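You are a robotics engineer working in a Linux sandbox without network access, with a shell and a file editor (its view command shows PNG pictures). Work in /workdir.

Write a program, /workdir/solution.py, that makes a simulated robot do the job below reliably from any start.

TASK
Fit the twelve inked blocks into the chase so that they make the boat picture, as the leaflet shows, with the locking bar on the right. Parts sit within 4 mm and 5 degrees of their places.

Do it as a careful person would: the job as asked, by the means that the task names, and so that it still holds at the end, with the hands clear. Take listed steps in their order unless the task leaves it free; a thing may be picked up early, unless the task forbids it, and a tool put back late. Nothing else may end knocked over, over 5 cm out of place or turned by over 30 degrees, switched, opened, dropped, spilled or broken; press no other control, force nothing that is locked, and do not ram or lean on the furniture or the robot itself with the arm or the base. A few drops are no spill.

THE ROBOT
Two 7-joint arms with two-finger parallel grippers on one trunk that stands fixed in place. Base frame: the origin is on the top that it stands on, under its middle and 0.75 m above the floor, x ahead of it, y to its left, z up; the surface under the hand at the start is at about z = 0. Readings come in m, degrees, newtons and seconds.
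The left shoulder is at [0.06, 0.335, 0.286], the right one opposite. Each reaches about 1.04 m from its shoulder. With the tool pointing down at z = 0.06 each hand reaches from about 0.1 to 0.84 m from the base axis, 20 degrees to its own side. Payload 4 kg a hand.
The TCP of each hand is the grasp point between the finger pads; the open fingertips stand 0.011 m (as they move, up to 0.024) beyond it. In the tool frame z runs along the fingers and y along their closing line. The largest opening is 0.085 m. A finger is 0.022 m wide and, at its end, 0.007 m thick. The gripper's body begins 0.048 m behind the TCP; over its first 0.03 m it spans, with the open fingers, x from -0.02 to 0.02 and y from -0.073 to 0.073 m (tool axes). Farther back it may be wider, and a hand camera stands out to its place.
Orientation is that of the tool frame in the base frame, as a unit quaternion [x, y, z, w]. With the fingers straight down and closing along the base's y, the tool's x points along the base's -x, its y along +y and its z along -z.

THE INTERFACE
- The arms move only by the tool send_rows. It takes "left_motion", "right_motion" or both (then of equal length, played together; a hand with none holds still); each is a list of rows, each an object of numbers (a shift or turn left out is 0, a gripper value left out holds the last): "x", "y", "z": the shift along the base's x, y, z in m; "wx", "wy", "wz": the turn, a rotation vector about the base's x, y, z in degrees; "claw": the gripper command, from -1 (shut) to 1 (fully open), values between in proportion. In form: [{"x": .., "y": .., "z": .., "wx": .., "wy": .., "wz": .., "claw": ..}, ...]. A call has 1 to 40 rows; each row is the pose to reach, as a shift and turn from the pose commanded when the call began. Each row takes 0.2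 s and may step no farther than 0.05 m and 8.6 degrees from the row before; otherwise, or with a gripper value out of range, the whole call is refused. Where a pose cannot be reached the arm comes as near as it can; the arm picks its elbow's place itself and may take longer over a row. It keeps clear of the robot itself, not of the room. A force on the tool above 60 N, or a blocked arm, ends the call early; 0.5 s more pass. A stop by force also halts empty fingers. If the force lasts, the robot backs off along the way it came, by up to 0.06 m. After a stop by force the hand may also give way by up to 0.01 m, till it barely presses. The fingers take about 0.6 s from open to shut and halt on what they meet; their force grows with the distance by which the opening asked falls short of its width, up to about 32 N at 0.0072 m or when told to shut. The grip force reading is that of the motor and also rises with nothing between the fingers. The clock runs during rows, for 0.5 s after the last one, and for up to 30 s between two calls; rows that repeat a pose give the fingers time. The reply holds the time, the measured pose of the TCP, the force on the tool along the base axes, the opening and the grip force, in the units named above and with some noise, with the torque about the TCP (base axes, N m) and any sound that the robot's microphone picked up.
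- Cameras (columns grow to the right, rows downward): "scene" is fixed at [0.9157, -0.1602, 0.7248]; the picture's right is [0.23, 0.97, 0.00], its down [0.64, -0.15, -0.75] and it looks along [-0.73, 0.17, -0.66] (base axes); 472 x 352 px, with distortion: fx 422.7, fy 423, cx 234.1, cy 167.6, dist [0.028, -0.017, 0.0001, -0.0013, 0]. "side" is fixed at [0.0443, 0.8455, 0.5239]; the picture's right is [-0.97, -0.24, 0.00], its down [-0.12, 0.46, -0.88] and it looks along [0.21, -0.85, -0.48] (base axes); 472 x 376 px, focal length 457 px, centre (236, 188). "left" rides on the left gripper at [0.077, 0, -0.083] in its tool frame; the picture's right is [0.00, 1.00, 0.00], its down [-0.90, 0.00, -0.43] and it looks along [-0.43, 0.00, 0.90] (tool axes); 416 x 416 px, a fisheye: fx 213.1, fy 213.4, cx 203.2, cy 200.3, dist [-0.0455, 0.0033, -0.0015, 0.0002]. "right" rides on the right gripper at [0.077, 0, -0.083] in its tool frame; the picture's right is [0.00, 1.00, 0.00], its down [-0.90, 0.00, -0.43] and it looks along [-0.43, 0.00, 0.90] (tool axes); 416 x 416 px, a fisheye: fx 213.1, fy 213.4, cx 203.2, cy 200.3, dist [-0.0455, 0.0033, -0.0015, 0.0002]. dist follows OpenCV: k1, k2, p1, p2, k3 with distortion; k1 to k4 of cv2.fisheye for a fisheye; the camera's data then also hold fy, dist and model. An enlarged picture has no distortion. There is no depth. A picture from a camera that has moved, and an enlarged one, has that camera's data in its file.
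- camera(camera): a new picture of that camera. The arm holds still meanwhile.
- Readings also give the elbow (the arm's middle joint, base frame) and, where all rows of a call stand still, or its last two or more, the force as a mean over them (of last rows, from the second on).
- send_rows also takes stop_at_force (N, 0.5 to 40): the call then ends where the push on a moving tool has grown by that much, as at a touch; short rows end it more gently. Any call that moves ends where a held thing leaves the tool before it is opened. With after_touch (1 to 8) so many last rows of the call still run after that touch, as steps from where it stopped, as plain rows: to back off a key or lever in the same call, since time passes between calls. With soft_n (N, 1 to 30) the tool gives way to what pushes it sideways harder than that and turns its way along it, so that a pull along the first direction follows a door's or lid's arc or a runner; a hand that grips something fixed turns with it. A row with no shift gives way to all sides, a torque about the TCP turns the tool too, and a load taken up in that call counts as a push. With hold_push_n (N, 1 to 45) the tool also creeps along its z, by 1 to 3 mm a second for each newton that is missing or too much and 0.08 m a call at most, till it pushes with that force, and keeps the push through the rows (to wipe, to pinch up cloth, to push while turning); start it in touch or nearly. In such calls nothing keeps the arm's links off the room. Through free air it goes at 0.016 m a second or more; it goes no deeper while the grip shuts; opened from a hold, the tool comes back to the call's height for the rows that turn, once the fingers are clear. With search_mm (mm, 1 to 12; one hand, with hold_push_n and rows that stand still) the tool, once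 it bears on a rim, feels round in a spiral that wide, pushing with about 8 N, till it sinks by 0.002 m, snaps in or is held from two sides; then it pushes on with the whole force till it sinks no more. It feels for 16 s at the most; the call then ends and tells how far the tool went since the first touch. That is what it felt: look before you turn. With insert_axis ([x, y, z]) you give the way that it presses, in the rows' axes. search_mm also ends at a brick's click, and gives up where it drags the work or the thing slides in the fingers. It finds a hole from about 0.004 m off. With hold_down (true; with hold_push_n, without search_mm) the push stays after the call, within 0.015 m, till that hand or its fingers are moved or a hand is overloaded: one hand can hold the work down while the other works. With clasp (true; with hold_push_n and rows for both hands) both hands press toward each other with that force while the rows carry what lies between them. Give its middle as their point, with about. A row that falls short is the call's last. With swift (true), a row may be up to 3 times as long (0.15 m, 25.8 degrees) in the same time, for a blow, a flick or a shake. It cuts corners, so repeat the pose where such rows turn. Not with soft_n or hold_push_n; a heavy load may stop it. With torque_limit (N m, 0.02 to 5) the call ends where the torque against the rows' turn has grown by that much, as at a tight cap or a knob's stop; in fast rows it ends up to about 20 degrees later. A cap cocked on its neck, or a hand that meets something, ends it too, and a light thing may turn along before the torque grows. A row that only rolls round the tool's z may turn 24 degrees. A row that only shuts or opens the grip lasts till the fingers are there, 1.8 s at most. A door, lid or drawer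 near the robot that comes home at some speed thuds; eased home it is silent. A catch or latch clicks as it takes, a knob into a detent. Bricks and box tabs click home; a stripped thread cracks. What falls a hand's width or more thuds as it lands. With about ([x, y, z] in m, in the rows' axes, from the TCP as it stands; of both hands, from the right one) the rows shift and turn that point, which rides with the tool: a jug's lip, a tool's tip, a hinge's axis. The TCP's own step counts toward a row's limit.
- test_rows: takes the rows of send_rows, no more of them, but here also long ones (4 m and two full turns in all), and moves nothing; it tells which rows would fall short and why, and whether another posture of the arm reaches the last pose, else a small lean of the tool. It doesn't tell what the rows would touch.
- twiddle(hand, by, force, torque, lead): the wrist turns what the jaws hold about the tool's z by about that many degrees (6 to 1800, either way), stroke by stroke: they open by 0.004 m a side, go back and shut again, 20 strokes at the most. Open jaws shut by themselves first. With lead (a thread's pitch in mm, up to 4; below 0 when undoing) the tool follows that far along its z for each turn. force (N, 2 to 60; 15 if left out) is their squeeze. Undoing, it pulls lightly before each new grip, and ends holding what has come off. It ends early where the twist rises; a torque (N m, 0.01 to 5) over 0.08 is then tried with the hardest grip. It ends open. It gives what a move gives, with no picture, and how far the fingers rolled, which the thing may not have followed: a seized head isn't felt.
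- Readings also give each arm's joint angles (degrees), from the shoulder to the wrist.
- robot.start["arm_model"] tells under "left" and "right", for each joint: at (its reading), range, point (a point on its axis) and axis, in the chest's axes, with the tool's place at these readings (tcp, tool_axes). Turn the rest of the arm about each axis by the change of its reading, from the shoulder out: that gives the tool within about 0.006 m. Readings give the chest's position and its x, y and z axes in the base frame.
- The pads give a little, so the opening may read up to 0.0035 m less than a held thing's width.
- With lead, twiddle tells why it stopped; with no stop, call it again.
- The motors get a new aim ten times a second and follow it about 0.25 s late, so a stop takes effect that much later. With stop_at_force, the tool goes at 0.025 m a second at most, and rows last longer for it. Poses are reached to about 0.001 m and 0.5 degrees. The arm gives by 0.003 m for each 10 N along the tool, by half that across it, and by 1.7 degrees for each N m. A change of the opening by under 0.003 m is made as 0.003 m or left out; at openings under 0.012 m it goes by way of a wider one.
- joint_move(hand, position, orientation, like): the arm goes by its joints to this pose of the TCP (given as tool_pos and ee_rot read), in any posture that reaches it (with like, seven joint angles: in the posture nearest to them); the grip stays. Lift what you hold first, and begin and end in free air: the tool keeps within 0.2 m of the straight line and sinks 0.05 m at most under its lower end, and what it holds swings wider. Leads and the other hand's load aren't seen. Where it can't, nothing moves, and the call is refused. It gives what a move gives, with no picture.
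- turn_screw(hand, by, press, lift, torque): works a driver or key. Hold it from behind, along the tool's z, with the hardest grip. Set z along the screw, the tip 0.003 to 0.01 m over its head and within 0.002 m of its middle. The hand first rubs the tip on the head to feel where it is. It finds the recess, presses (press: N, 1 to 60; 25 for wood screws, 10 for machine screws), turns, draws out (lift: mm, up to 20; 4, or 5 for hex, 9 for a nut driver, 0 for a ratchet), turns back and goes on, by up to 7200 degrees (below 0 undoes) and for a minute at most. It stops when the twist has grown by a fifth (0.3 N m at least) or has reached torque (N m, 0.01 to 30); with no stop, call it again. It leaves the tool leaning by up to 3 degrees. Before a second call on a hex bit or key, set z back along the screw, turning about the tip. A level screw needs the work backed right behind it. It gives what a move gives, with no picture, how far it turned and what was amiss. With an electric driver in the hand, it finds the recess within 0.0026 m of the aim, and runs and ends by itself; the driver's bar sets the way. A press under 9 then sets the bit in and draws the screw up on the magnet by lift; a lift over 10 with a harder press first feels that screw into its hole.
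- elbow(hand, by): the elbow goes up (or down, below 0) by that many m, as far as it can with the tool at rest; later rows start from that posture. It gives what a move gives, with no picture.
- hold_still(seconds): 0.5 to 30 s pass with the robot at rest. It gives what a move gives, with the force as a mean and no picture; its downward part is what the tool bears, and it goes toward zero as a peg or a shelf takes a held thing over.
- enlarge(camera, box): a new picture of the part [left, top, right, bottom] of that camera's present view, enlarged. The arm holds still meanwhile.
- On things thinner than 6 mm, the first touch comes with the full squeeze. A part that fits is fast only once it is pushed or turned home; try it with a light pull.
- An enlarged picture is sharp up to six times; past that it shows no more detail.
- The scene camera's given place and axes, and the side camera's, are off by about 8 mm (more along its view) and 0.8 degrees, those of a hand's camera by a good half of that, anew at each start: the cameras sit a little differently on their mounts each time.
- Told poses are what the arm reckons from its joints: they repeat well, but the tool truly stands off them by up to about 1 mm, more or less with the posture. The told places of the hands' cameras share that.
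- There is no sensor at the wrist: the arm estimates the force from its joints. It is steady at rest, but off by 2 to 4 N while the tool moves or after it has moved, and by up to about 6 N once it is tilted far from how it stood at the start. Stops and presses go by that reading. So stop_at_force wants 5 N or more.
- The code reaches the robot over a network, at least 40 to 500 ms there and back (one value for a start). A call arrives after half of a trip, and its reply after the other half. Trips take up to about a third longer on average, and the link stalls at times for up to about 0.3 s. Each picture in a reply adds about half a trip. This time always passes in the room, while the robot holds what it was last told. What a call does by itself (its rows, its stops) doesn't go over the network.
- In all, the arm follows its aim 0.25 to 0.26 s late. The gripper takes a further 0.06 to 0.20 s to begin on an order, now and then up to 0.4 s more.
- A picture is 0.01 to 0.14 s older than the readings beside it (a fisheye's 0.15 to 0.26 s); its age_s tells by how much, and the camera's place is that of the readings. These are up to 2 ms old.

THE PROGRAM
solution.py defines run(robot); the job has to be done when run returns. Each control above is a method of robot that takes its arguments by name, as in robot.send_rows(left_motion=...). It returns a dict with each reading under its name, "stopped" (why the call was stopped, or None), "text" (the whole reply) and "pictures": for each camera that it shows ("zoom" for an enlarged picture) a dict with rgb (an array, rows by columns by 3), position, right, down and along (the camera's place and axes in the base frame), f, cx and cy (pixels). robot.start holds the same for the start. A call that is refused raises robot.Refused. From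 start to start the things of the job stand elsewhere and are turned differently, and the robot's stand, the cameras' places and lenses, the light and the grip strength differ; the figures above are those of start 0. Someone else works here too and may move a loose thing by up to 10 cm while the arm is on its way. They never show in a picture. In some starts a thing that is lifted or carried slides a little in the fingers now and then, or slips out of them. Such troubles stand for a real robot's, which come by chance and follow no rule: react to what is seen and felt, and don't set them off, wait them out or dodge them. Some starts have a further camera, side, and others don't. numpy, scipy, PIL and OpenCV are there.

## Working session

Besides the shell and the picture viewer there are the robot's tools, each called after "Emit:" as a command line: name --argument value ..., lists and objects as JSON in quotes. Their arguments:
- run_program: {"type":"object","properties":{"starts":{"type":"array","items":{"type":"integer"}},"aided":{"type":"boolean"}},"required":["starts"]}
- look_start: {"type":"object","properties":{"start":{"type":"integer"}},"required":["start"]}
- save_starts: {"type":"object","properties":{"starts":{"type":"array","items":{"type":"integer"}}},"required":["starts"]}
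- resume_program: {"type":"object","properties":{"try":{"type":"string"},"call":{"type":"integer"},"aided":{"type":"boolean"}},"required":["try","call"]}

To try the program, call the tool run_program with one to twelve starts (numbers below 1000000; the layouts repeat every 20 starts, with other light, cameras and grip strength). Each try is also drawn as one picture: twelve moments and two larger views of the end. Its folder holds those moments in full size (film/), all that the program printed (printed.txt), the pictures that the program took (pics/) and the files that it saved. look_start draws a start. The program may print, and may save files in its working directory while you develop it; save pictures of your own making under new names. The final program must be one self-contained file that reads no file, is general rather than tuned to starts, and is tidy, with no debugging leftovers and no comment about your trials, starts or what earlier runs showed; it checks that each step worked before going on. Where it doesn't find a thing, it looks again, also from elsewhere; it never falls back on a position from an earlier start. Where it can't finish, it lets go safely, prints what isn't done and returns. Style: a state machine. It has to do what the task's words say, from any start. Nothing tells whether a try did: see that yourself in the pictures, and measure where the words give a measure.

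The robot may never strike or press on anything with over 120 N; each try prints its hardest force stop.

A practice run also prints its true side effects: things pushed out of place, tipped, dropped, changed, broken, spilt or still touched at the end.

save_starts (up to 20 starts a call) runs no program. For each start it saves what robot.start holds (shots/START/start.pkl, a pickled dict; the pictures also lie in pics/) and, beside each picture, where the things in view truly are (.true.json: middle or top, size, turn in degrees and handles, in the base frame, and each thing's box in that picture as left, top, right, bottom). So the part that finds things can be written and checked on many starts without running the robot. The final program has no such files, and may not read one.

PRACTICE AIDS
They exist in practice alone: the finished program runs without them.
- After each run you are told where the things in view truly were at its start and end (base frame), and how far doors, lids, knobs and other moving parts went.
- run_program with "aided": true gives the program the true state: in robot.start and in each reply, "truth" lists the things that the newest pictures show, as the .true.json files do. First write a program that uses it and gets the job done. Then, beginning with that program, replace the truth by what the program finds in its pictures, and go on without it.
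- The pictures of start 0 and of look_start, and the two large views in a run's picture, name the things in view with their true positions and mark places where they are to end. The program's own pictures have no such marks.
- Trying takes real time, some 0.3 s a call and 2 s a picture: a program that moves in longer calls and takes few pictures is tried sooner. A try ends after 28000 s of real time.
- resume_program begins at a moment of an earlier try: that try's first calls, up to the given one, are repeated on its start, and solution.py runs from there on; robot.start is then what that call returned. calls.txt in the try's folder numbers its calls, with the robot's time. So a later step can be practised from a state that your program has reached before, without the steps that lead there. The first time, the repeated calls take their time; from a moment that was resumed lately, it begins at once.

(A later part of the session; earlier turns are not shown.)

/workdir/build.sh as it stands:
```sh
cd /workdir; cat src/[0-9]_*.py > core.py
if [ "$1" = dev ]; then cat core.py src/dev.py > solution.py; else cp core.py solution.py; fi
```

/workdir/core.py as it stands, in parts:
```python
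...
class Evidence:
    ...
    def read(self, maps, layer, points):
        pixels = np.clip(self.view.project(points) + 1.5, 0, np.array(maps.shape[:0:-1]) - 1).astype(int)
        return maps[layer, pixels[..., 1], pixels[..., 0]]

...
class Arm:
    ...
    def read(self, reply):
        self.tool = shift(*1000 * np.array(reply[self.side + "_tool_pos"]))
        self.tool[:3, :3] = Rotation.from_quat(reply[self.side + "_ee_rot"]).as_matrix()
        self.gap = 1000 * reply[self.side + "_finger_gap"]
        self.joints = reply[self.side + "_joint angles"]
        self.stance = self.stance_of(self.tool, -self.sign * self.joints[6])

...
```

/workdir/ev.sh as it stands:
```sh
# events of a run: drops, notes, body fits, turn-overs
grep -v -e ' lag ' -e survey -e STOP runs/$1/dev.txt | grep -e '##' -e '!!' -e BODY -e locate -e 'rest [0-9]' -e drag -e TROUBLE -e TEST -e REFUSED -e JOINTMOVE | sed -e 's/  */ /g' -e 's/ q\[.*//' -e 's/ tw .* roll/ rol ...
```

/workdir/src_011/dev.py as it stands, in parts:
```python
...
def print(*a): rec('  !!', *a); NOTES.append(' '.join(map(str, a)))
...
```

```bash
cd /workdir && cat src/dev.py; cat ed.py; for s in 14 4 37 7; do echo == $s; sh ev.sh 011_start$s 150 | head -40; done
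```

```text
# ======================= development recorder (not part of the final program)
import pickle, time, traceback, builtins
np.set_printoptions(suppress=True, linewidth=200, precision=1)
LOG, TRUTH, CLOCK, LINES, NOTES = [], {}, [0.0], [], []
def rec(*a): LINES.append(' '.join(map(str, a)))
def print(*a): rec('  !!', *a); NOTES.append(' '.join(map(str, a)))
def tname(p): return p.name if p is BAR else p.name + ' block'
def terr(p, pose):
    t = TRUTH.get(tname(p))
    if t is None: return 'at %s' % np.r_[pose[:3, 3], lean_and_yaw(pose)[1]]
    mid = apply(pose, np.r_[(p.corners.min(0) + p.corners.max(0)) / 2, -p.height / 2])
    dy = wrapped(np.degrees(np.arctan2(pose[1, 0], pose[0, 0])) - t['yaw'])
    if p is BAR: dy = (dy + 90) % 180 - 90
    return 'err %s' % np.r_[mid - np.array(t['centre']) * 1e3, dy, tilt_of(pose) - t['tilt']]
class Spy:
    def __init__(s, r):
        s.r, s.start, s.Refused = r, r.start, r.Refused
        for t in r.start.get('truth', []): TRUTH[t['name']] = t
    def __getattr__(s, name):
        def call(**kw):
            try: o = getattr(s.r, name)(**kw)
            except s.r.Refused as e:
                rec('      REFUSED', name, e); raise
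            for t in o.get('truth', []): TRUTH[t['name']] = t
            CLOCK[0] = o.get('t', CLOCK[0])
            if name == 'joint_move': rec('      JOINTMOVE', kw['like'], o[kw['hand'] + '_joint angles'])
            if name == 'test_rows' and not o['text'].startswith('every'): rec('      TEST', o['text'][:150].replace('\n', ' '))
            if o.get('stopped'): rec('      STOP', o['stopped'][:70])
            for line in o['text'].split('\n'):
                if 'sound' in line or 'hear' in line or 'short' in line and name != 'test_rows': rec('      TEXT', line[:150])
            return o
        return call
def instrument(robot):
    job = Job(Spy(robot)); cur = ['']
    look = Arm.look
    def spylook(arm, point, radius):
        v = look(arm, point, radius)
        LOG.append(dict(state=cur[0], part=job.part and job.part.name, side=arm.side, rgb=np.uint8(v.rgb), f=v.focal, c=v.centre, told=v.told,
                        tool=v.tool, gap=arm.gap, mount=arm.mount, cast=arm.cast, chase=arm.chase, truth=dict(TRUTH), held=job.held, t=CLOCK[0],
                        poses={p.name: x for p, x in (job.ground.poses if arm.chase is not None else {}).items()}, seated=[p.name for p in job.seated], point=point, radius=radius))
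        return v
    Arm.look = spylook
    move = Arm.move
    def spymove(arm, *st, **kw):
        r = move(arm, *st, **kw)
        if cur[0] in ('grasp', 'seat', 'drag', 'set_down'): rec('        lag', arm.stance - arm.aim, 'gap %.1f' % arm.gap)
        return r
    Arm.move = spymove
    body = fit_body
    def spybody(views, part, point, *more):
        pose, share = body(views, part, point, *more)
        rec(f'      BODY #{len(LOG)} at {point} share {share:.2f} tilt {tilt_of(pose):.0f} {terr(part, pose)}')
        return pose, share
    globals()['fit_body'] = spybody
    def off(p): return to_vector(inverse(p.place) @ inverse(job.arm.chase) @ job.ground.poses[p])
    def wrap(name):
        f = getattr(job, name)
        def g():
            cur[0] = name
            try: n = f()
            except Trouble:
                rec(f'{CLOCK[0]:5.0f} #{len(LOG)} {job.arm.side[0]} {name} [{job.part and job.part.name}] TROUBLE at {job.arm.stance} q {job.arm.joints}'); raise
            p = job.part; a = job.arm; x = ''; poses = job.ground.poses if a.chase is not None else {}
            if name == 'calibrate' and a.calibrated: x = f'mount {to_vector(a.mount)} chase {to_vector(a.chase)} cast {a.cast * 10}'
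            if name == 'survey': x = ' '.join(f'{q.name[:4]}:{m:.2f}' for q, m in job.merits.items())
            if name == 'plan' and n is State.APPROACH:
                c = job.chosen; x = f'rest {None if c.rest is None else round(tilt_of(c.rest))} grasp {c.grasp} goal {c.goal} tw {a.twist(c.grasp):.0f} goal tw {a.twist(c.goal):.0f} roll {c.grip.roll} w {c.grip.width:.1f} open {c.opening:.0f}'
            if name in ('approach', 'check', 'locate') and p in poses: x = f'merit {job.merits.get(p, 0):.2f} tilt {tilt_of(poses[p]):.0f} at {poses[p][:3, 3]} {terr(p, poses[p])}'
            if name == 'locate' and p not in poses: x = str({k: TRUTH.get(tname(p), {}).get(k) for k in ('centre', 'tilt')})
            if name == 'check' and p in poses: x += f' OFF {off(p)}'
            if name == 'carry' and job.held is not None: x = f'depth {job.depth():.1f} vs plan {to_vector(inverse(job.chosen.grip.held) @ job.held)} {terr(p, a.tool @ job.held)} chase {to_vector(a.chase)[[0,1,5]]}'
            if name == 'review': x = ' '.join(f'{q.name[:4]}{off(q)[[0,1,5]]}' for q in PARTS if q in poses and np.linalg.norm(off(q)[:2]) < 20)
            if name != 'choose': rec(f'{CLOCK[0]:5.0f} #{len(LOG)} {a.side[0]} {name} [{p and p.name}] -> {n.name} {x} q{[int(q) for q in a.joints[:3]]}')
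            return n
        setattr(job, name, g)
    for s in State:
        if s is not State.DONE: wrap(s.name.lower())
    return job
def record(action):
    t0 = time.time()
    try: action()
    except Exception: rec(traceback.format_exc()); builtins.print(traceback.format_exc()[-500:])
    open('dev.txt', 'w').write('\n'.join(LINES) + '\n')
    pickle.dump(LOG, open('log.pkl', 'wb'))
    builtins.print(len(NOTES) - 1, 'notes;', NOTES[-1:], 'real', round(time.time() - t0))
def run(robot):
    record(instrument(robot).run)
DROPS = 0.4
def with_drops(job):
    """Practice only: let some parts go in the air, to have fallen parts to pick up."""
    rng = np.random.default_rng(int(job.arm.lens['rgb'].sum())); done = set(); carry = job.carry
    def dropping():
        arm, p = job.arm, job.part
        if p in done or rng.random() > DROPS:
            done.add(p); return carry()
        done.add(p)
        for _ in range(30):
            spot = apply(arm.chase, [rng.uniform(-190, 190), rng.uniform(-90, 70), 40])
            st = arm.upright(spot, rng.uniform(-100, 100)); lean = rng.choice([0, 0, 0, 30, 55])
            st[3] = -arm.sign * lean
            st = raised(job.planner.above(st, 85, job.held), rng.uniform(0, 25))
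            way = job.planner.way(arm, arm.aim, st, arm.gap, job.held)
            if min(arm.outreach(st)[1:]) > 10 and job.planner.room(st, 85) > 5 and arm.can_follow(way): break
        else: return carry()
        job.travel(st); arm.set_gap(OPEN); job.loose[p] = arm.tool @ job.held; job.held = None
        arm.move(backed(arm.aim, 40)); up = arm.aim.copy(); up[3:5] = 0; arm.move(up)
        rec('  ## practice drop of', p.name, 'lean', lean, 'at', spot)
        return State.LOCATE
    job.carry = dropping
    return job
def run(robot):
    record(with_drops(instrument(robot)).run)
def sub(f,a,b,n=1):
    f='/workdir/src/'+{1:'1_model',2:'2_vision',3:'3_arm',4:'4_plan',5:'5_job',9:'dev'}[f]+'.py'
    s=open(f).read(); assert s.count(a)==n,(f,a,s.count(a)); open(f,'w').write(s.replace(a,b))
def cut(f,a,b,new):
    "replace from a up to (not including) b"
    f='/workdir/src/'+{1:'1_model',2:'2_vision',3:'3_arm',4:'4_plan',5:'5_job',9:'dev'}[f]+'.py'
    s=open(f).read(); assert s.count(a)==1,(f,a,s.count(a)); i=s.index(a); j=s.index(b,i) if b else len(s)
    open(f,'w').write(s[:i]+new+s[j:])
== 14
 !! sea: not where it was
 115 #17 r locate [sea] -> PLAN merit 0.93 tilt 0 at [ 355.9 -260.5 33.7] err [ 0.5 0.8 -0.3 -0.3 0. ]
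 157 #21 l plan [hull] -> APPROACH rest 0 grasp [367.4 409.3 45. 0. 0. 161.3] goal [ 289.9 -179.1 44.8 -0. 0. 134.7] roll 0 w 43.7 open 58
 JOINTMOVE [-39.35175262626473, 15.0, 0.0, 95.0, 0.0, 70.0, 79.8] [-33.5, 8.3, 7.1, 98.9, -1.0, 72.9, 61.4]
 ## practice drop of wake lean 30 at [299.4 -49.6 66. ]
 BODY #31 at [330.6 -93.4 26. ] share 0.84 tilt 44 err [2.2 1. 1.3 0.6 0.4]
 276 #31 l locate [wake] -> PLAN merit 0.88 tilt 44 at [331.1 -94.6 45.9] err [2.2 1. 1.3 0.6 0.4]
 288 #31 r plan [wake] -> APPROACH rest 0 grasp [330. -92.4 59.3 7.4 13.1 -29.4] goal [ 284.2 -170.6 42.2 -20.9 -20.8 -45.1] roll 0 w 43.7 open 58
 BODY #43 at [ 158.9 -116.8 25.7] share 0.86 tilt 19 err [0.3 1.4 0.2 0.1 0.9]
 376 #43 r locate [headland] -> PLAN merit 0.88 tilt 19 at [ 157.5 -118.6 31.2] err [0.3 1.4 0.2 0.1 0.9]
 376 #43 r plan [headland] -> APPROACH rest 0 grasp [ 159.1 -116.2 42. -9.5 -7.9 -140. ] goal [ 286.3 -174.9 43.5 -10.2 -10.1 -45.4] roll 0 w 47.7 ope
 453 #48 l plan [jib] -> APPROACH rest 0 grasp [304.2 315.1 43.7 14.1 5. 109.6] goal [353.5 352.7 43.4 15. -0.1 89.7] roll 0 w 47.7 open 62
 TEST left hand would fall short: row 11 (row 11: joint 4 at its end (1 is at the shoulder); short by 0.021 m and 0.0 degrees; another posture of the 
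 501 #53 l plan [sail] -> APPROACH rest 0 grasp [219.8 322. 42.4 -24.1 6.6 74.7] goal [354.7 370.9 42.4 -25. 0.1 89.8] roll 0 w 47.7 open 62
 515 #54 l grasp [sail] TROUBLE at [221.5 322. 47.7 -24.7 6.9 74.7] q [-78.4, 75.6, -86.2, 145.0, 65.5, 57.5, 47.6]
 !! sail: the fingers came down on something
 JOINTMOVE [2.856786999756679, 15.0, 0.0, 95.0, 0.0, 70.0, 58.3] [59.0, -31.9, 57.2, 122.6, 1.6, 79.9, 97.6]
 536 #55 l locate [sail] -> PLAN merit 0.91 tilt 0 at [214.6 311.5 34. ] err [ 2.6 1.7 -0. 0.5 0. ]
 TEST left hand would fall short: row 7, 8, 9 (row 7: joint 4 at its end (1 is at the shoulder); short by 0.003 m and 1.0 degrees; another posture of 
 TEST left hand would fall short: row 8, 9, 10 (row 8: joint 4 at its end (1 is at the shoulder); short by 0.009 m and 2.0 degrees; another posture of
 536 #55 l plan [sail] -> APPROACH rest 0 grasp [223.2 320.3 42.1 -21.4 16.2 253.3] goal [354.7 370.9 42.4 -25. 0.1 269.8] roll 10 w 47.7 open 65
 584 #59 l drag [jib] -> CHECK
 TEST left hand would fall short: row 2, 3, 4, 5, 6, 7, 8, 9, 10 (row 2: joint 1 at its end (1 is at the shoulder); short by 0.023 m and 2.0 degrees; 
 JOINTMOVE [-39.44950021041706, 15.0, 0.0, 95.0, 0.0, 70.0, 12.1] [-68.4, 11.0, -34.9, 97.9, 6.9, 73.1, 52.7]
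 663 #68 l plan [cloud] -> APPROACH rest 0 grasp [222.6 430.3 44. 2.7 14.8 169.6] goal [297.9 480.3 43.7 0.1 15. 179.7] roll 0 w 45.7 open 60
 ## practice drop of cloud lean 0 at [325.9 -54.6 66. ]
 BODY #74 at [221.8 25.7 26. ] share 0.53 tilt 76 err [-156.6 94.3 -14.5 -60.1 -104.4]
 BODY #77 at [381. -66.3 26. ] share 0.81 tilt 179 err [ 1.1 1.2 1.1 0.5 -0.7]
 740 #77 l locate [cloud] -> PLAN merit 0.88 tilt 179 at [379.6 -65.9 13.1] err [ 1.1 1.2 1.1 0.5 -0.7]
 752 #77 r plan [cloud] -> APPROACH rest 98 grasp [ 378. -78.1 41.9 34.3 -6.8 -100.4] goal [ 321.8 -133.4 45.2 -46.5 0. -90.1] roll 0 w 45.7 open 60
 BODY #85 at [ 321.6 -144.3 25.7] share 0.84 tilt 89 err [ -0.1 0.2 0. -31.8 -0.7]
 810 #85 r locate [cloud] -> PLAN merit 0.88 tilt 89 at [ 320.8 -157.8 29.3] err [ -0.1 0.2 0. -31.8 -0.7]
 810 #85 r plan [cloud] -> APPROACH rest 28 grasp [ 321.8 -152.4 50.1 15. -0.2 -90.8] goal [ 368.8 -108.4 44.5 -32.7 -32.4 -45.2] roll 0 w 45.7 open 6
 854 #90 r locate [cloud] -> PLAN merit 0.97 tilt 0 at [ 374.3 -113.9 33.7] err [ 0.7 1.1 -0.3 -0.6 0. ]
 JOINTMOVE [-39.35175262626473, 15.0, 0.0, 95.0, 0.0, 70.0, 80.3] [-32.4, 8.2, 8.5, 99.0, -1.3, 72.8, 61.7]
 JOINTMOVE [-39.44950021041706, 15.0, 0.0, 95.0, 0.0, 70.0, 37.9] [-54.5, 9.4, -17.6, 98.1, 3.1, 73.1, 56.7]
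 924 #95 r carry [dawn sky] TROUBLE at [ 351.4 2. 96.4 -0.4 -0. -103. ] q [38.4, 34.5, -15.2, 103.8, 12.8, 43.7, 16.6]
 !! dawn sky: stopped in row 10 (right hand): the held thing left the tool
 931 #96 r locate [dawn sky] -> PLAN merit 0.99 tilt 0 at [346.4 -46. 33.7] err [ 0.3 0.6 -0.3 -0. 0. ]
 931 #96 r plan [dawn sky] -> APPROACH rest 0 grasp [ 346.6 -45.5 45.6 0. 0. -196.2] goal [ 379.5 -119.4 45.6 -0. -0. -196.4] roll 0 w 38.4 open 52
== 4
 106 #15 r plan [sea] -> APPROACH rest 0 grasp [ 302.4 -235. 44.2 13.6 6.4 -64.8] goal [ 351.3 -277. 43.9 15. 0. -90. ] roll 0 w 43.7 open 58
 168 #20 l plan [hull] -> APPROACH rest 0 grasp [404.5 462.7 44.6 0. -0. 234.4] goal [ 289.4 -179. 45. 0. -0. 179.9] roll 0 w 43.7 open 58
 ## practice drop of hull lean 30 at [267.5 166.4 66. ]
 BODY #26 at [296.1 173.6 26. ] share 0.84 tilt 92 err [-0. -0.8 0.2 -0.4 0.5]
 264 #26 l locate [hull] -> PLAN merit 0.88 tilt 92 at [311.4 166.9 41.2] err [-0. -0.8 0.2 -0.4 0.5]
 264 #26 l plan [hull] -> APPROACH rest 42 grasp [302.3 170.8 65.7 1. 2.3 246.9] goal [ 291.7 -163.6 52.7 -47.8 4.7 174.4] roll 0 w 22.0 open 36
 BODY #34 at [ 291.2 -168.8 25.6] share 0.83 tilt 1 err [ 0.3 0. 1.5 -0.4 0.6]
 343 #34 r locate [hull] -> PLAN merit 0.88 tilt 1 at [ 292.1 -168.5 35.5] err [ 0.3 0. 1.5 -0.4 0.6]
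 365 #35 r carry [hull] TROUBLE at [ 253.1 10.3 89.7 0.1 0.2 -127.3] q [83.3, 31.7, 32.5, 115.5, -26.3, 40.0, 18.5]
 !! hull: stopped in row 11 (right hand): the held thing left the tool
 BODY #39 at [270.6 -32.3 26. ] share 0.87 tilt 21 err [0.4 0.1 1.7 0.1 0.5]
 392 #39 r locate [hull] -> PLAN merit 0.88 tilt 21 at [272.9 -28.4 49.3] err [0.4 0.1 1.7 0.1 0.5]
 392 #39 r plan [hull] -> APPROACH rest 0 grasp [ 269.9 -28.6 61.4 5.9 5. -139.7] goal [ 287.2 -176.1 44.5 -8.8 -8.7 -225.1] roll -10 w 43.7 open 61
 495 #50 l seat [wake] TROUBLE at [233. 58.5 57.8 0.2 -0. 89.7] q [65.2, 28.3, 10.4, 128.9, -12.1, 23.8, 45.4]
 !! wake: it came down on something
 499 #50 l set_down [wake] TROUBLE at [299.7 150.4 89. -0.2 0.3 89.7] q [44.7, 21.5, 10.7, 131.2, -9.0, 28.0, 63.5]
 !! wake: stopped in row 6 (left hand): the held thing left the tool
 508 #51 l locate [wake] -> PLAN merit 1.00 tilt 0 at [285.2 123.4 37.6] err [-0.4 -1. -0.4 -0.2 0. ]
 523 #52 l grasp [wake] TROUBLE at [286.3 123.4 89.3 -0.1 0.1 90.8] q [49.0, 22.0, 8.9, 130.0, -7.3, 28.4, 54.8]
 !! wake: stopped in row 5 (left hand): the held thing left the tool
 530 #53 l locate [wake] -> PLAN merit 1.00 tilt 0 at [285.7 123.7 37.6] err [ 0.1 -0.7 -0.4 -0.3 0. ]
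 JOINTMOVE [-39.41287696833126, 15.0, 0.0, 95.0, 0.0, 70.0, 78.2] [-33.6, 8.5, 7.0, 98.6, -1.1, 73.2, 61.3]
 613 #61 l plan [jib] -> APPROACH rest 0 grasp [304.9 312.4 43.3 -2.4 14.8 189.1] goal [357.5 391.8 43.6 0. 15. 179.9] roll 0 w 47.7 open 62
 664 #66 l plan [sail] -> APPROACH rest 0 grasp [221.5 317.4 41.7 -21.2 16.4 252.7] goal [322.3 429.8 42. -25. -0. 270. ] roll 10 w 47.7 open 65
 766 #75 l plan [cloud] -> APPROACH rest 0 grasp [220.9 428.5 43.6 2.6 14.8 170. ] goal [325. 448.7 43.6 -0. 15. 180. ] roll 0 w 45.7 open 60
 !! cloud: stopped in row 20 (left hand): the held thing left the tool
 BODY #81 at [203.4 -53.2 25.6] share 0.87 tilt 90 err [ 0.6 -0.7 -0.6 1.7 0.4]
 832 #81 l locate [cloud] -> PLAN merit 0.88 tilt 90 at [189.8 -55.2 28.3] err [ 0.6 -0.7 -0.6 1.7 0.4]
 846 #81 r plan [cloud] -> APPROACH rest 42 grasp [200.5 -53.2 52.4 0.1 -0.4 -79.7] goal [ 244.5 -110.4 47.1 -27.2 39.5 -55.5] roll 0 w 22.0 open 36
 890 #88 r locate [cloud] -> PLAN merit 0.98 tilt 0 at [ 240.3 -111.9 34. ] err [ 0.3 0.4 -0. -0. 0. ]
 ## practice drop of dawn sky lean 0 at [289.8 4.7 65.6]
 BODY #97 at [294.5 -13.1 25.6] share 0.88 tilt 90 err [-0. -1.2 -0.7 0.1 0.2]
 979 #97 l locate [dawn sky] -> PLAN merit 0.88 tilt 90 at [303.5 -24.7 28.9] err [-0. -1.2 -0.7 0.1 0.2]
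 992 #97 r plan [dawn sky] -> APPROACH rest 29 grasp [293.1 -24.5 48.1 24. -11.2 -57.6] goal [ 228.3 -105.4 49.9 -46. 0. -90. ] roll 0 w 45.7 open 60
 BODY #108 at [ 227.7 -113.3 26. ] share 0.88 tilt 1 err [-0.1 0.6 1.4 -0.5 1. ]
 1060 #108 r locate [dawn sky] -> PLAN merit 0.88 tilt 1 at [ 228.9 -113.7 35.3] err [-0.1 0.6 1.4 -0.5 1. ]
 1090 #109 l carry [dawn sky] TROUBLE at [316.5 152.7 89.4 -0.2 0.2 89.8] q [40.6, 22.4, 8.2, 129.1, -6.9, 28.8, 63.0]
 !! dawn sky: stopped in row 13 (left hand): the held thing left the tool
 BODY #113 at [321.2 122.1 25.6] share 0.87 tilt 89 err [ 0. -0.9 -0.3 -0.2 -0.5]
 1117 #113 l locate [dawn sky] -> PLAN merit 0.88 tilt 89 at [343. 118.8 37.7] err [ 0. -0.9 -0.3 -0.2 -0.5]
== 37
 111 #15 r plan [sea] -> APPROACH rest 0 grasp [ 287.8 -375.6 44.1 -14. 5.3 -110.9] goal [ 294.6 -468. 44.5 -10.6 10.6 -135. ] roll 0 w 43.7 open 58
 128 #16 r set_down [sea] TROUBLE at [ 294.5 -467.8 61.9 -10.8 10.6 -134.7] q [6.5, 30.0, 29.6, 133.4, -1.3, 26.3, 66.9]
 !! sea: stopped in row 5 (right hand): the held thing left the tool
 137 #17 r locate [sea] -> PLAN merit 0.97 tilt 0 at [ 289.9 -470.2 33.8] err [-0.8 0.2 -0.2 0.4 0. ]
 !! sea: not where it was
 151 #19 r locate [sea] -> PLAN merit 0.97 tilt 0 at [ 292.9 -396.3 33.8] err [-1. 0.2 -0.2 -0.5 0. ]
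 151 #19 r plan [sea] -> APPROACH rest 0 grasp [ 298. -393.4 44.1 -10.1 11.1 -137.5] goal [ 294.2 -467.9 44.1 -10.6 10.6 -135. ] roll 0 w 43.7 open 58
 ## practice drop of sea lean 0 at [322. 57.8 65.8]
 202 #22 r locate [sea] -> PLAN merit 0.99 tilt 0 at [323. 57.1 33.8] err [-0.8 -0.8 -0.2 -0.5 0. ]
 BODY #34 at [326.7 377.4 26.2] share 0.80 tilt 20 err [-0.4 -0.6 1.5 0.7 0.7]
 303 #34 l locate [wake] -> PLAN merit 0.88 tilt 20 at [323.4 377.5 29.9] err [-0.4 -0.6 1.5 0.7 0.7]
 303 #34 l plan [wake] -> APPROACH rest 0 grasp [324.9 379.4 40.9 -18.4 4.9 165. ] goal [348.2 306.9 45.1 5.3 -0. 90. ] roll 0 w 43.7 open 58
 ## practice drop of wake lean 0 at [313.3 -55.2 66.2]
 369 #37 l locate [wake] -> PLAN merit 1.00 tilt 0 at [310.9 -46.9 38.2] err [-0.9 -0.9 0.2 0.3 0. ]
 ## practice drop of headland lean 0 at [ 324.3 -188.8 66.2]
 BODY #46 at [ 319.1 -201.6 26.2] share 0.82 tilt 23 err [-1. -0.7 0.4 -0. 0.8]
 455 #46 r locate [headland] -> PLAN merit 0.88 tilt 23 at [ 324.6 -198.2 47.2] err [-1. -0.7 0.4 -0. 0.8]
 455 #46 r plan [headland] -> APPROACH rest 0 grasp [ 325.1 -194. 58.5 1.3 5.1 -103.9] goal [ 296.1 -475.6 42.6 15.7 15.7 -225.1] roll 0 w 47.7 open 6
 518 #51 r carry [headland] TROUBLE at [ 282.1 -102.5 87.6 -0.2 -0.1 -118.7] q [49.2, 23.2, 4.5, 127.9, -3.2, 29.0, 19.2]
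 !! headland: stopped in row 20 (right hand): the held thing left the tool
 525 #52 r locate [headland] -> PLAN merit 0.96 tilt 0 at [ 288.7 -120.6 37.8] err [-0.9 -0.8 -0.2 -0.2 0. ]
 ## practice drop of dawn sky lean 0 at [207. -4.5 65.8]
 BODY #77 at [173. 18.3 25.8] share 0.82 tilt 39 err [-0.5 -0.2 0.8 -0.2 0. ]
 769 #77 r locate [dawn sky] -> PLAN merit 0.88 tilt 39 at [174.6 19.7 40.1] err [-0.5 -0.2 0.8 -0.2 0. ]
 769 #77 r plan [dawn sky] -> APPROACH rest 0 grasp [ 179.8 25.7 52.5 -13.1 -4.2 -162.3] goal [ 239.3 90.8 40.2 26.1 26.1 -225. ] roll 0 w 45.7 open 6
 837 #82 r carry [dawn sky] TROUBLE at [ 268.5 41.5 88.7 0. 0. -167.3] q [64.7, 32.4, 5.9, 108.2, -5.0, 39.6, -43.1]
 !! dawn sky: stopped in row 12 (right hand): the held thing left the tool
 844 #83 r locate [dawn sky] -> PLAN merit 0.95 tilt 0 at [262. 65.3 33.8] err [-0.5 -0.7 -0.2 0.4 0. ]
 881 #87 r plan [topsail] -> APPROACH rest 0 grasp [ 305.6 -270.7 43.8 -2.5 14.8 -170.3] goal [ 355.7 -325.6 43.8 0. 15. -180. ] roll 0 w 45.7 open 60
 938 #92 r plan [gull] -> APPROACH rest 0 grasp [ 167.6 -479.8 42.5 23.8 -7.5 -287.6] goal [ 308.6 -478.4 42.5 17.6 -17.7 -315.2] roll 0 w 45.7 open 6
 ## practice drop of gull lean 55 at [311.7 98.9 65.8]
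 BODY #98 at [282.7 131.1 25.8] share 0.89 tilt 90 err [-0.1 0.2 0.8 2.1 -0.5]
 1028 #98 r locate [gull] -> PLAN merit 0.88 tilt 90 at [265.8 123.6 30.9] err [-0.1 0.2 0.8 2.1 -0.5]
 JOINTMOVE [-39.374455236651215, 15.0, 0.0, 95.0, 0.0, 70.0, 171.8] [18.5, 16.5, 75.3, 100.3, -16.8, 76.1, 81.0]
 1055 #98 l plan [gull] -> APPROACH rest 29 grasp [271.7 123.3 48.9 16.1 -10.1 199.1] goal [328.2 199.3 46.5 -32.4 32.6 224.8] roll 0 w 45.7 open 60
 1096 #103 l locate [gull] -> PLAN merit 1.00 tilt 0 at [324.8 194.8 34.2] err [-0.2 -0.3 0.2 0.4 0. ]
 !! sun: stopped in row 10 (right hand): the held thing left the tool
 BODY #112 at [332.1 108.9 25.8] share 0.84 tilt 1 err [-0.9 -0.6 1.2 0.5 0.9]
 1177 #112 r locate [sun] -> PLAN merit 0.88 tilt 1 at [332.4 108.6 35.2] err [-0.9 -0.6 1.2 0.5 0.9]
 1200 #113 r carry [sun] TROUBLE at [ 319. -144.6 88.1 0.1 0.1 -90.1] q [65.4, 26.7, 40.0, 128.8, -31.2, 34.2, 88.0]
== 7
 106 #16 l grasp [sea] TROUBLE at [ 306.4 -276.7 92.2 -0.1 -0.1 67.2] q [53.4, 64.6, -43.2, 50.3, 39.5, 76.4, 26.7]
 !! sea: stopped in row 6 (left hand): the held thing left the tool
 119 #17 r locate [sea] -> PLAN merit 1.00 tilt 0 at [ 305. -276.1 33.7] err [-0.3 -0.1 -0.3 -0.3 0. ]
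 119 #17 r plan [sea] -> APPROACH rest 0 grasp [ 308.5 -271.4 44. -13.8 5.9 -113.3] goal [ 319.9 -365.5 44. -15. 0. -90.2] roll 0 w 43.7 open 58
 ## practice drop of sea lean 0 at [248.6 -71.7 65.7]
 163 #20 r locate [sea] -> PLAN merit 0.98 tilt 0 at [252.9 -49.3 37.7] err [-0.9 -0.2 -0.3 -0.7 0. ]
 178 #21 r grasp [sea] TROUBLE at [ 254.5 -51.2 91.2 0. -0.5 -120.3] q [40.2, 26.2, -19.7, 123.5, 16.9, 32.5, -12.5]
 !! sea: stopped in row 6 (right hand): the held thing left the tool
 184 #22 r locate [sea] -> PLAN merit 0.98 tilt 0 at [255.5 -50.3 37.7] err [-1.2 -0.2 -0.3 -0.2 0. ]
 !! hull: stopped in row 21 (left hand): the held thing left the tool
 BODY #31 at [271.2 -98. 25.9] share 0.83 tilt 15 err [-0.4 -0.8 2.1 -0.2 0.7]
 263 #31 l locate [hull] -> PLAN merit 0.88 tilt 15 at [ 272.4 -100.5 47.7] err [-0.4 -0.8 2.1 -0.2 0.7]
 276 #31 r plan [hull] -> APPROACH rest 0 grasp [ 273.5 -98.3 59.1 3.4 6.2 -118.6] goal [ 323.2 -283. 44.3 9.2 9.1 -225.1] roll 0 w 43.7 open 58
 341 #39 l plan [wake] -> APPROACH rest 0 grasp [300.2 385.3 44.1 -14.8 2.7 259.7] goal [349.8 323.7 44. -15. 0.1 269.8] roll 0 w 43.7 open 58
 ## practice drop of wake lean 30 at [ 218.6 -115.7 65.9]
 396 #42 l locate [wake] -> PLAN merit 1.00 tilt 0 at [ 209.2 -121.5 33.9] err [-0.3 -0.3 -0.1 -0.5 0. ]
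 415 #43 l carry [wake] TROUBLE at [219.1 -74.8 93.3 0. 0. 48.1] q [38.7, 42.2, -46.1, 104.8, 38.9, 50.2, 28.3]
 !! wake: stopped in row 11 (left hand): the held thing left the tool
 422 #44 l locate [wake] -> PLAN merit 0.99 tilt 0 at [215.3 -86. 47.9] err [-1.1 0.4 -0.1 -0.6 0. ]
 BODY #52 at [ 158.3 -205.3 25.9] share 0.80 tilt 19 err [ 0.1 -0.3 0.5 0.4 0.4]
 485 #52 r locate [headland] -> PLAN merit 0.88 tilt 19 at [ 156.7 -206.4 31.6] err [ 0.1 -0.3 0.5 0.4 0.4]
 485 #52 r plan [headland] -> APPROACH rest 0 grasp [ 168. -212.3 40.3 12.4 22.4 -195.4] goal [ 347.2 -296.7 38.3 43.5 -0.2 -270.2] roll 0 w 47.7 open
 ## practice drop of headland lean 30 at [298. 150.2 65.7]
 JOINTMOVE [-39.40673375316217, 15.0, 0.0, 95.0, 0.0, 70.0, 2.7] [-70.3, 11.5, -37.1, 97.5, 7.2, 73.6, 52.3]
 560 #55 l locate [headland] -> PLAN merit 0.96 tilt 0 at [287. 170.9 33.9] err [-1.3 0.2 -0.1 -0.7 0. ]
 ## practice drop of jib lean 30 at [339.6 148. 65.9]
 BODY #64 at [324.3 145.3 25.9] share 0.54 tilt 52 err [-3.3 -5.7 -2.9 2. 27.7]
 636 #64 l locate [jib] -> PLAN merit 0.98 tilt 24 at [327.5 143.1 44.1] err [-1.5 0.3 -0.2 0.2 0.4]
 636 #64 l plan [jib] -> APPROACH rest 0 grasp [330.8 150.4 52. -26.3 7.1 196.3] goal [354.4 321.2 44.1 0. 6.9 179.8] roll 0 w 47.7 open 62
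 766 #80 l plan [cloud] -> APPROACH rest 0 grasp [223.1 328.3 42.5 4.3 24.6 170. ] goal [359.9 318.3 42.4 0.1 25. 179.8] roll 0 w 45.7 open 60
 ## practice drop of cloud lean 0 at [270.6 108.2 65.9]
 806 #83 l locate [cloud] -> PLAN merit 0.94 tilt 0 at [271.4 106.8 59.9] err [-0.5 -0.4 -0.1 0.2 0. ]
 853 #88 r carry [dawn sky] TROUBLE at [ 330.9 22.4 87.9 -0.2 -0. -258.6] q [48.5, 34.6, -5.6, 104.1, 5.0, 41.7, -135.4]
 !! dawn sky: stopped in row 20 (right hand): the held thing left the tool
 862 #89 r locate [dawn sky] -> PLAN merit 0.93 tilt 0 at [346.9 -39.4 47.7] err [-0.9 -1. -0.3 -0.2 0. ]
 ## practice drop of topsail lean 30 at [319.9 207.6 65.7]
 BODY #98 at [336.1 259.2 25.7] share 0.87 tilt 91 err [-0.5 -0.9 0.8 1.7 0.6]
 951 #98 l locate [topsail] -> PLAN merit 0.88 tilt 91 at [341.3 268.5 29.8] err [-0.5 -0.9 0.8 1.7 0.6]
 951 #98 l plan [topsail] -> APPROACH rest 42 grasp [334.1 260.5 53.9 -0.5 0.4 138.3] goal [372.5 302.6 47.6 44.3 -18.4 157.5] roll 0 w 22.0 open 36
 BODY #106 at [374.1 307.6 25.9] share 0.80 tilt 1 err [-0.6 0. 1.1 -0.2 0.8]
```

```bash
cd /workdir && sh build.sh && cp core.py core_011.py && cat > lint.py <<'E'
import ast,re,sys,builtins
s=open('core.py').read(); t=ast.parse(s)
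for i,l in enumerate(s.split('\n'),1):
    if len(l)>100: print(i,len(l),l)
names=[n.id for n in ast.walk(t) if isinstance(n,ast.Name) and isinstance(n.ctx,ast.Load)]+[n.attr for n in ast.walk(t) if isinstance(n,ast.Attribute) and isinstance(n.ctx,ast.Load)]
S=set(names)
for n in ast.walk(t):
    if isinstance(n,(ast.FunctionDef,ast.ClassDef)) and n.name not in S and not n.name.startswith('__'): print('unused def',n.name)
    if isinstance(n,ast.Attribute) and isinstance(n.ctx,ast.Store) and n.attr not in S: print('unused attr',n.attr)
    if isinstance(n,ast.alias) and (n.asname or n.name) not in S: print('unused import',n.name)
    if isinstance(n,ast.FunctionDef):
        loads={m.id for m in ast.walk(n) if isinstance(m,ast.Name) and isinstance(m.ctx,ast.Load)}
        for m in ast.walk(n):
            if isinstance(m,ast.Name) and isinstance(m.ctx,ast.Store) and m.id not in loads and m.id!='_': print('unused local',n.name,m.id)
            if isinstance(m,ast.arg) and m.arg not in loads and m.arg!='self': print('unused arg',n.name,m.arg)
for n in t.body:
    if isinstance(n,ast.Assign):
        for m in ast.walk(n.targets[0]):
            if isinstance(m,ast.Name) and m.id not in S: print('unused const',m.id)
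defined={n.id for n in ast.walk(t) if isinstance(n,ast.Name) and isinstance(n.ctx,ast.Store)}|{n.name for n in ast.walk(t) if isinstance(n,(ast.FunctionDef,ast.ClassDef))}|{n.arg for n in ast.walk(t) if isinstance(n,ast.arg)}|{(n.asname or n.name) for n in ast.walk(t) if isinstance(n,ast.alias)}|set(dir(builtins))|{n.name for n in ast.walk(t) if isinstance(n,ast.ExceptHandler)}
print('undefined',{n.id for n in ast.walk(t) if isinstance(n,ast.Name)}-defined)
E
python lint.py
```

```text
264 101                    Solid(tool @ mirror, rectangle(-12, 12, half + 4, half + 22), tip - 45, tip - 10),
453 103         nearest = np.argsort(np.linalg.norm(edges.points[:, None] - top.spots, axis=2), axis=1)[:, :25]
463 101     offsets = best - half + np.clip(0.5 * (before - after) / (before - 2 * at + after - 1e-9), -1, 1)
465 107     return Found(view, edges.points, normals, pixels + normals * offsets[:, None] / 2, weights, edges.line)
567 105         mask = cv2.morphologyEx(np.uint8((yellow > threshold) & valid), cv2.MORPH_CLOSE, np.ones((3, 3)))
568 103         boxes = map(cv2.minAreaRect, cv2.findContours(mask, cv2.RETR_LIST, cv2.CHAIN_APPROX_SIMPLE)[0])
576 101     fits = [fit_chase(view, pose, (20, 20, 20, 1.5, 1.5, 10), (5, 3, 2.5, 1.5, 1)) for pose in poses]
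585 107     masks = [cv2.morphologyEx(np.uint8(colour_error(colours, part.colour) < 2.3), cv2.MORPH_CLOSE, disc(9))
653 101         guesses = sorted((guess for patch in patches if colour_error(patch.colour, part.colour) < 3.2
706 101     if np.median(np.abs(residuals(values))) > 0.8 or np.any(np.abs(values[:6]) > [25] * 3 + [3] * 3):
729 111         counts = [max(1, round(np.linalg.norm(edge) / 2 / spacing)) for edge in (q - p + r - s, s - p + r - q)]
733 109             rows.append((near + (far - near) * b - part.middle, unit(normal), np.linalg.norm(normal), inked))
742 118         self.pixel = view.pixel_size(view.camera[:3, 2] * (ground.board - view.eye[2]) / view.camera[2, 2] + view.eye)
743 101         telling = min(1.0, 0.1 + (np.linalg.norm(part.colour[:2]) / 0.35) ** 2)    # grey says little
748 111         self.maps = np.clip(1.5 * np.array([np.minimum(1.9, ink + 0.4) - wood if telling > 0.9 else 1.9 - wood,
771 102             pieces = np.linspace(np.c_[outer[i - 1], inner[i - 1]].T, np.c_[outer[i], inner[i]].T, 20)
773 111                 paint(apply(ground.chase, np.r_[at_height(np.r_[ends], BOARD), at_height(np.r_[ends], TABLE)]))
789 105         pixels = np.clip(self.view.project(points) + 1.5, 0, np.array(maps.shape[:0:-1]) - 1).astype(int)
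818 102         founds = [find_edges(view, pose, edges, reach, [*solids, part.solid(pose)]) for view in views]
831 106     grid = point + np.array(list(product(reach * part.radius, reach * part.radius, reach * 30))) + 15 * UP
840 108             return sum(each.weigh(layers, skin, rotations, middles) for each, layers in zip(evidence, maps))
846 112             changes = random.normal(0, step, (keep, count, 6)) * random.uniform(0, 1, (keep, count, 6)) ** 2 * 2
848 101             spins = changes[..., 3:] / [part.radius, 12 if part is BAR else part.radius, part.radius]
849 111             rotations = np.repeat(rotations, count, 0) @ Rotation.from_rotvec(spins.reshape(-1, 3)).as_matrix()
862 111     return max((fit_frame(views, part, pose @ turn(z=spin), solids) for spin in spins), key=lambda fit: fit[1])
1074 103     points = [(x, sign * y, z) for x in np.linspace(-11, 11, 5) for y, z in finger for sign in (1, -1)]
1124 102             for back, roll in [(0, 0), (0, 10), (0, -10), (0, 18), (0, -18), (4, 0), (7, 0), (11, 0)]:
1126 106                     cost = skew / 8 + (pitch / 20) ** 2 + (roll / 8) ** 2 + max(11 - inside + back, 0) / 3
1175 101         self.things = chase_walls(chase) + [other.solid(pose) for other, pose in self.others.items()]
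1186 110         """The stance, moved as far as needed into the arm's reach and away from the robot and the leaflet."""
1192 108         stance[:2] += normal[:2] / (normal[:2] @ normal[:2]) * max(-self.leaflet.clearance(points).min(), 0)
1219 102             stance[:3] -= pose_of(stance)[:3, :3] @ (arm.camera[:3, 3] + [-slant * height, 0, height])
1290 108                 later = self.outlook(place @ shift(z=self.part.height)) if tilt_of(rest) < 45 else 3 * again
1291 109                 options.append((cost + strain(arm, goal) + later + np.linalg.norm(goal - start) / 250, goal))
1300 101         outline = sample_lines([(part.corners[i - 1], part.corners[i], 0, 0) for i in range(4)], 4.0)
1303 117         return max((shift(*distance * direction) @ start for distance in (20, 12, 6) for direction in COMPASS[::10]),
1304 110                    key=lambda pose: min(thing.clearance(apply(pose, outline)).min() for thing in self.things))
1385 107         return [part.solid(self.arm.chase @ pose) for part, pose in self.seated.items() if part is not but]
1442 112         view, solids = self.arm.look(pose[:3, 3], part.radius + 25), self.solids() + chase_walls(self.arm.chase)
1453 101         """Set the chase's pose right for the arm's present posture, or follow it if it was moved."""
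1474 105         return width - (4 if self.chosen.rest is None else min(14, width / 2)) < self.arm.gap < width + 6
1544 102         return State.PLAN if part in self.loose and tilt_of(self.loose[part]) < FLAT else State.LOCATE
1551 105         spots.sort(key=lambda spot: np.linalg.norm(spot - last) + 900 * (spot[1] * self.arm.sign < -150))
1553 106         for spot, radius, twist in [(last, 170, 0), (last, 130, 70)] + [(spot, 140, 0) for spot in spots]:
1602 101         self.drag_goal = self.arm.chase @ shift(-1.2, -1) @ part.place if near else planner.roomier()
1608 108             if arm.can_follow([*planner.way(arm, arm.aim, backed(plan.grasp, 25), plan.opening), plan.grasp,
1609 108                                *planner.way(arm, plan.grasp, plan.goal, grip.width, grip.held), plan.goal]):
1631 103         grasp = self.arm.stance_of(grasp_pose(plan.grip, self.loose[part]), self.arm.twist(plan.grasp))
1658 115             _, goal = self.planner.set_down(arm, plan.grip._replace(held=self.held), shift(z=part.height), arm.aim)
1742 111         self.use(min(self.arms, key=lambda arm: strain(arm, arm.upright(pose[:3, 3])) + (arm is not self.arm)))
1746 112         held = min((inverse(turn(z=yaw + flip) @ FINGERS_DOWN @ shift(z=-fingertip(gap))) for flip in (0, 180)),
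1753 112         end[:3] = np.r_[end[:2] + 2.5 * unit((end - start)[:2]), arm.stance[2] - 2]     # the arm gives a little
1771 110             fit = max((fit_part(view, part, pose, LYING, solids, (3, 1.5, 0.8)) for view in views), key=merit)
1784 110         if self.held is not None and self.holding() and not self.spent((self.part, self.tries[self.part]), 1):
unused def survey
unused def choose
unused def locate
unused def approach
unused def carry
unused def seat
unused def check
unused def drag
unused def review
unused def recover
unused def finish
undefined set()
```

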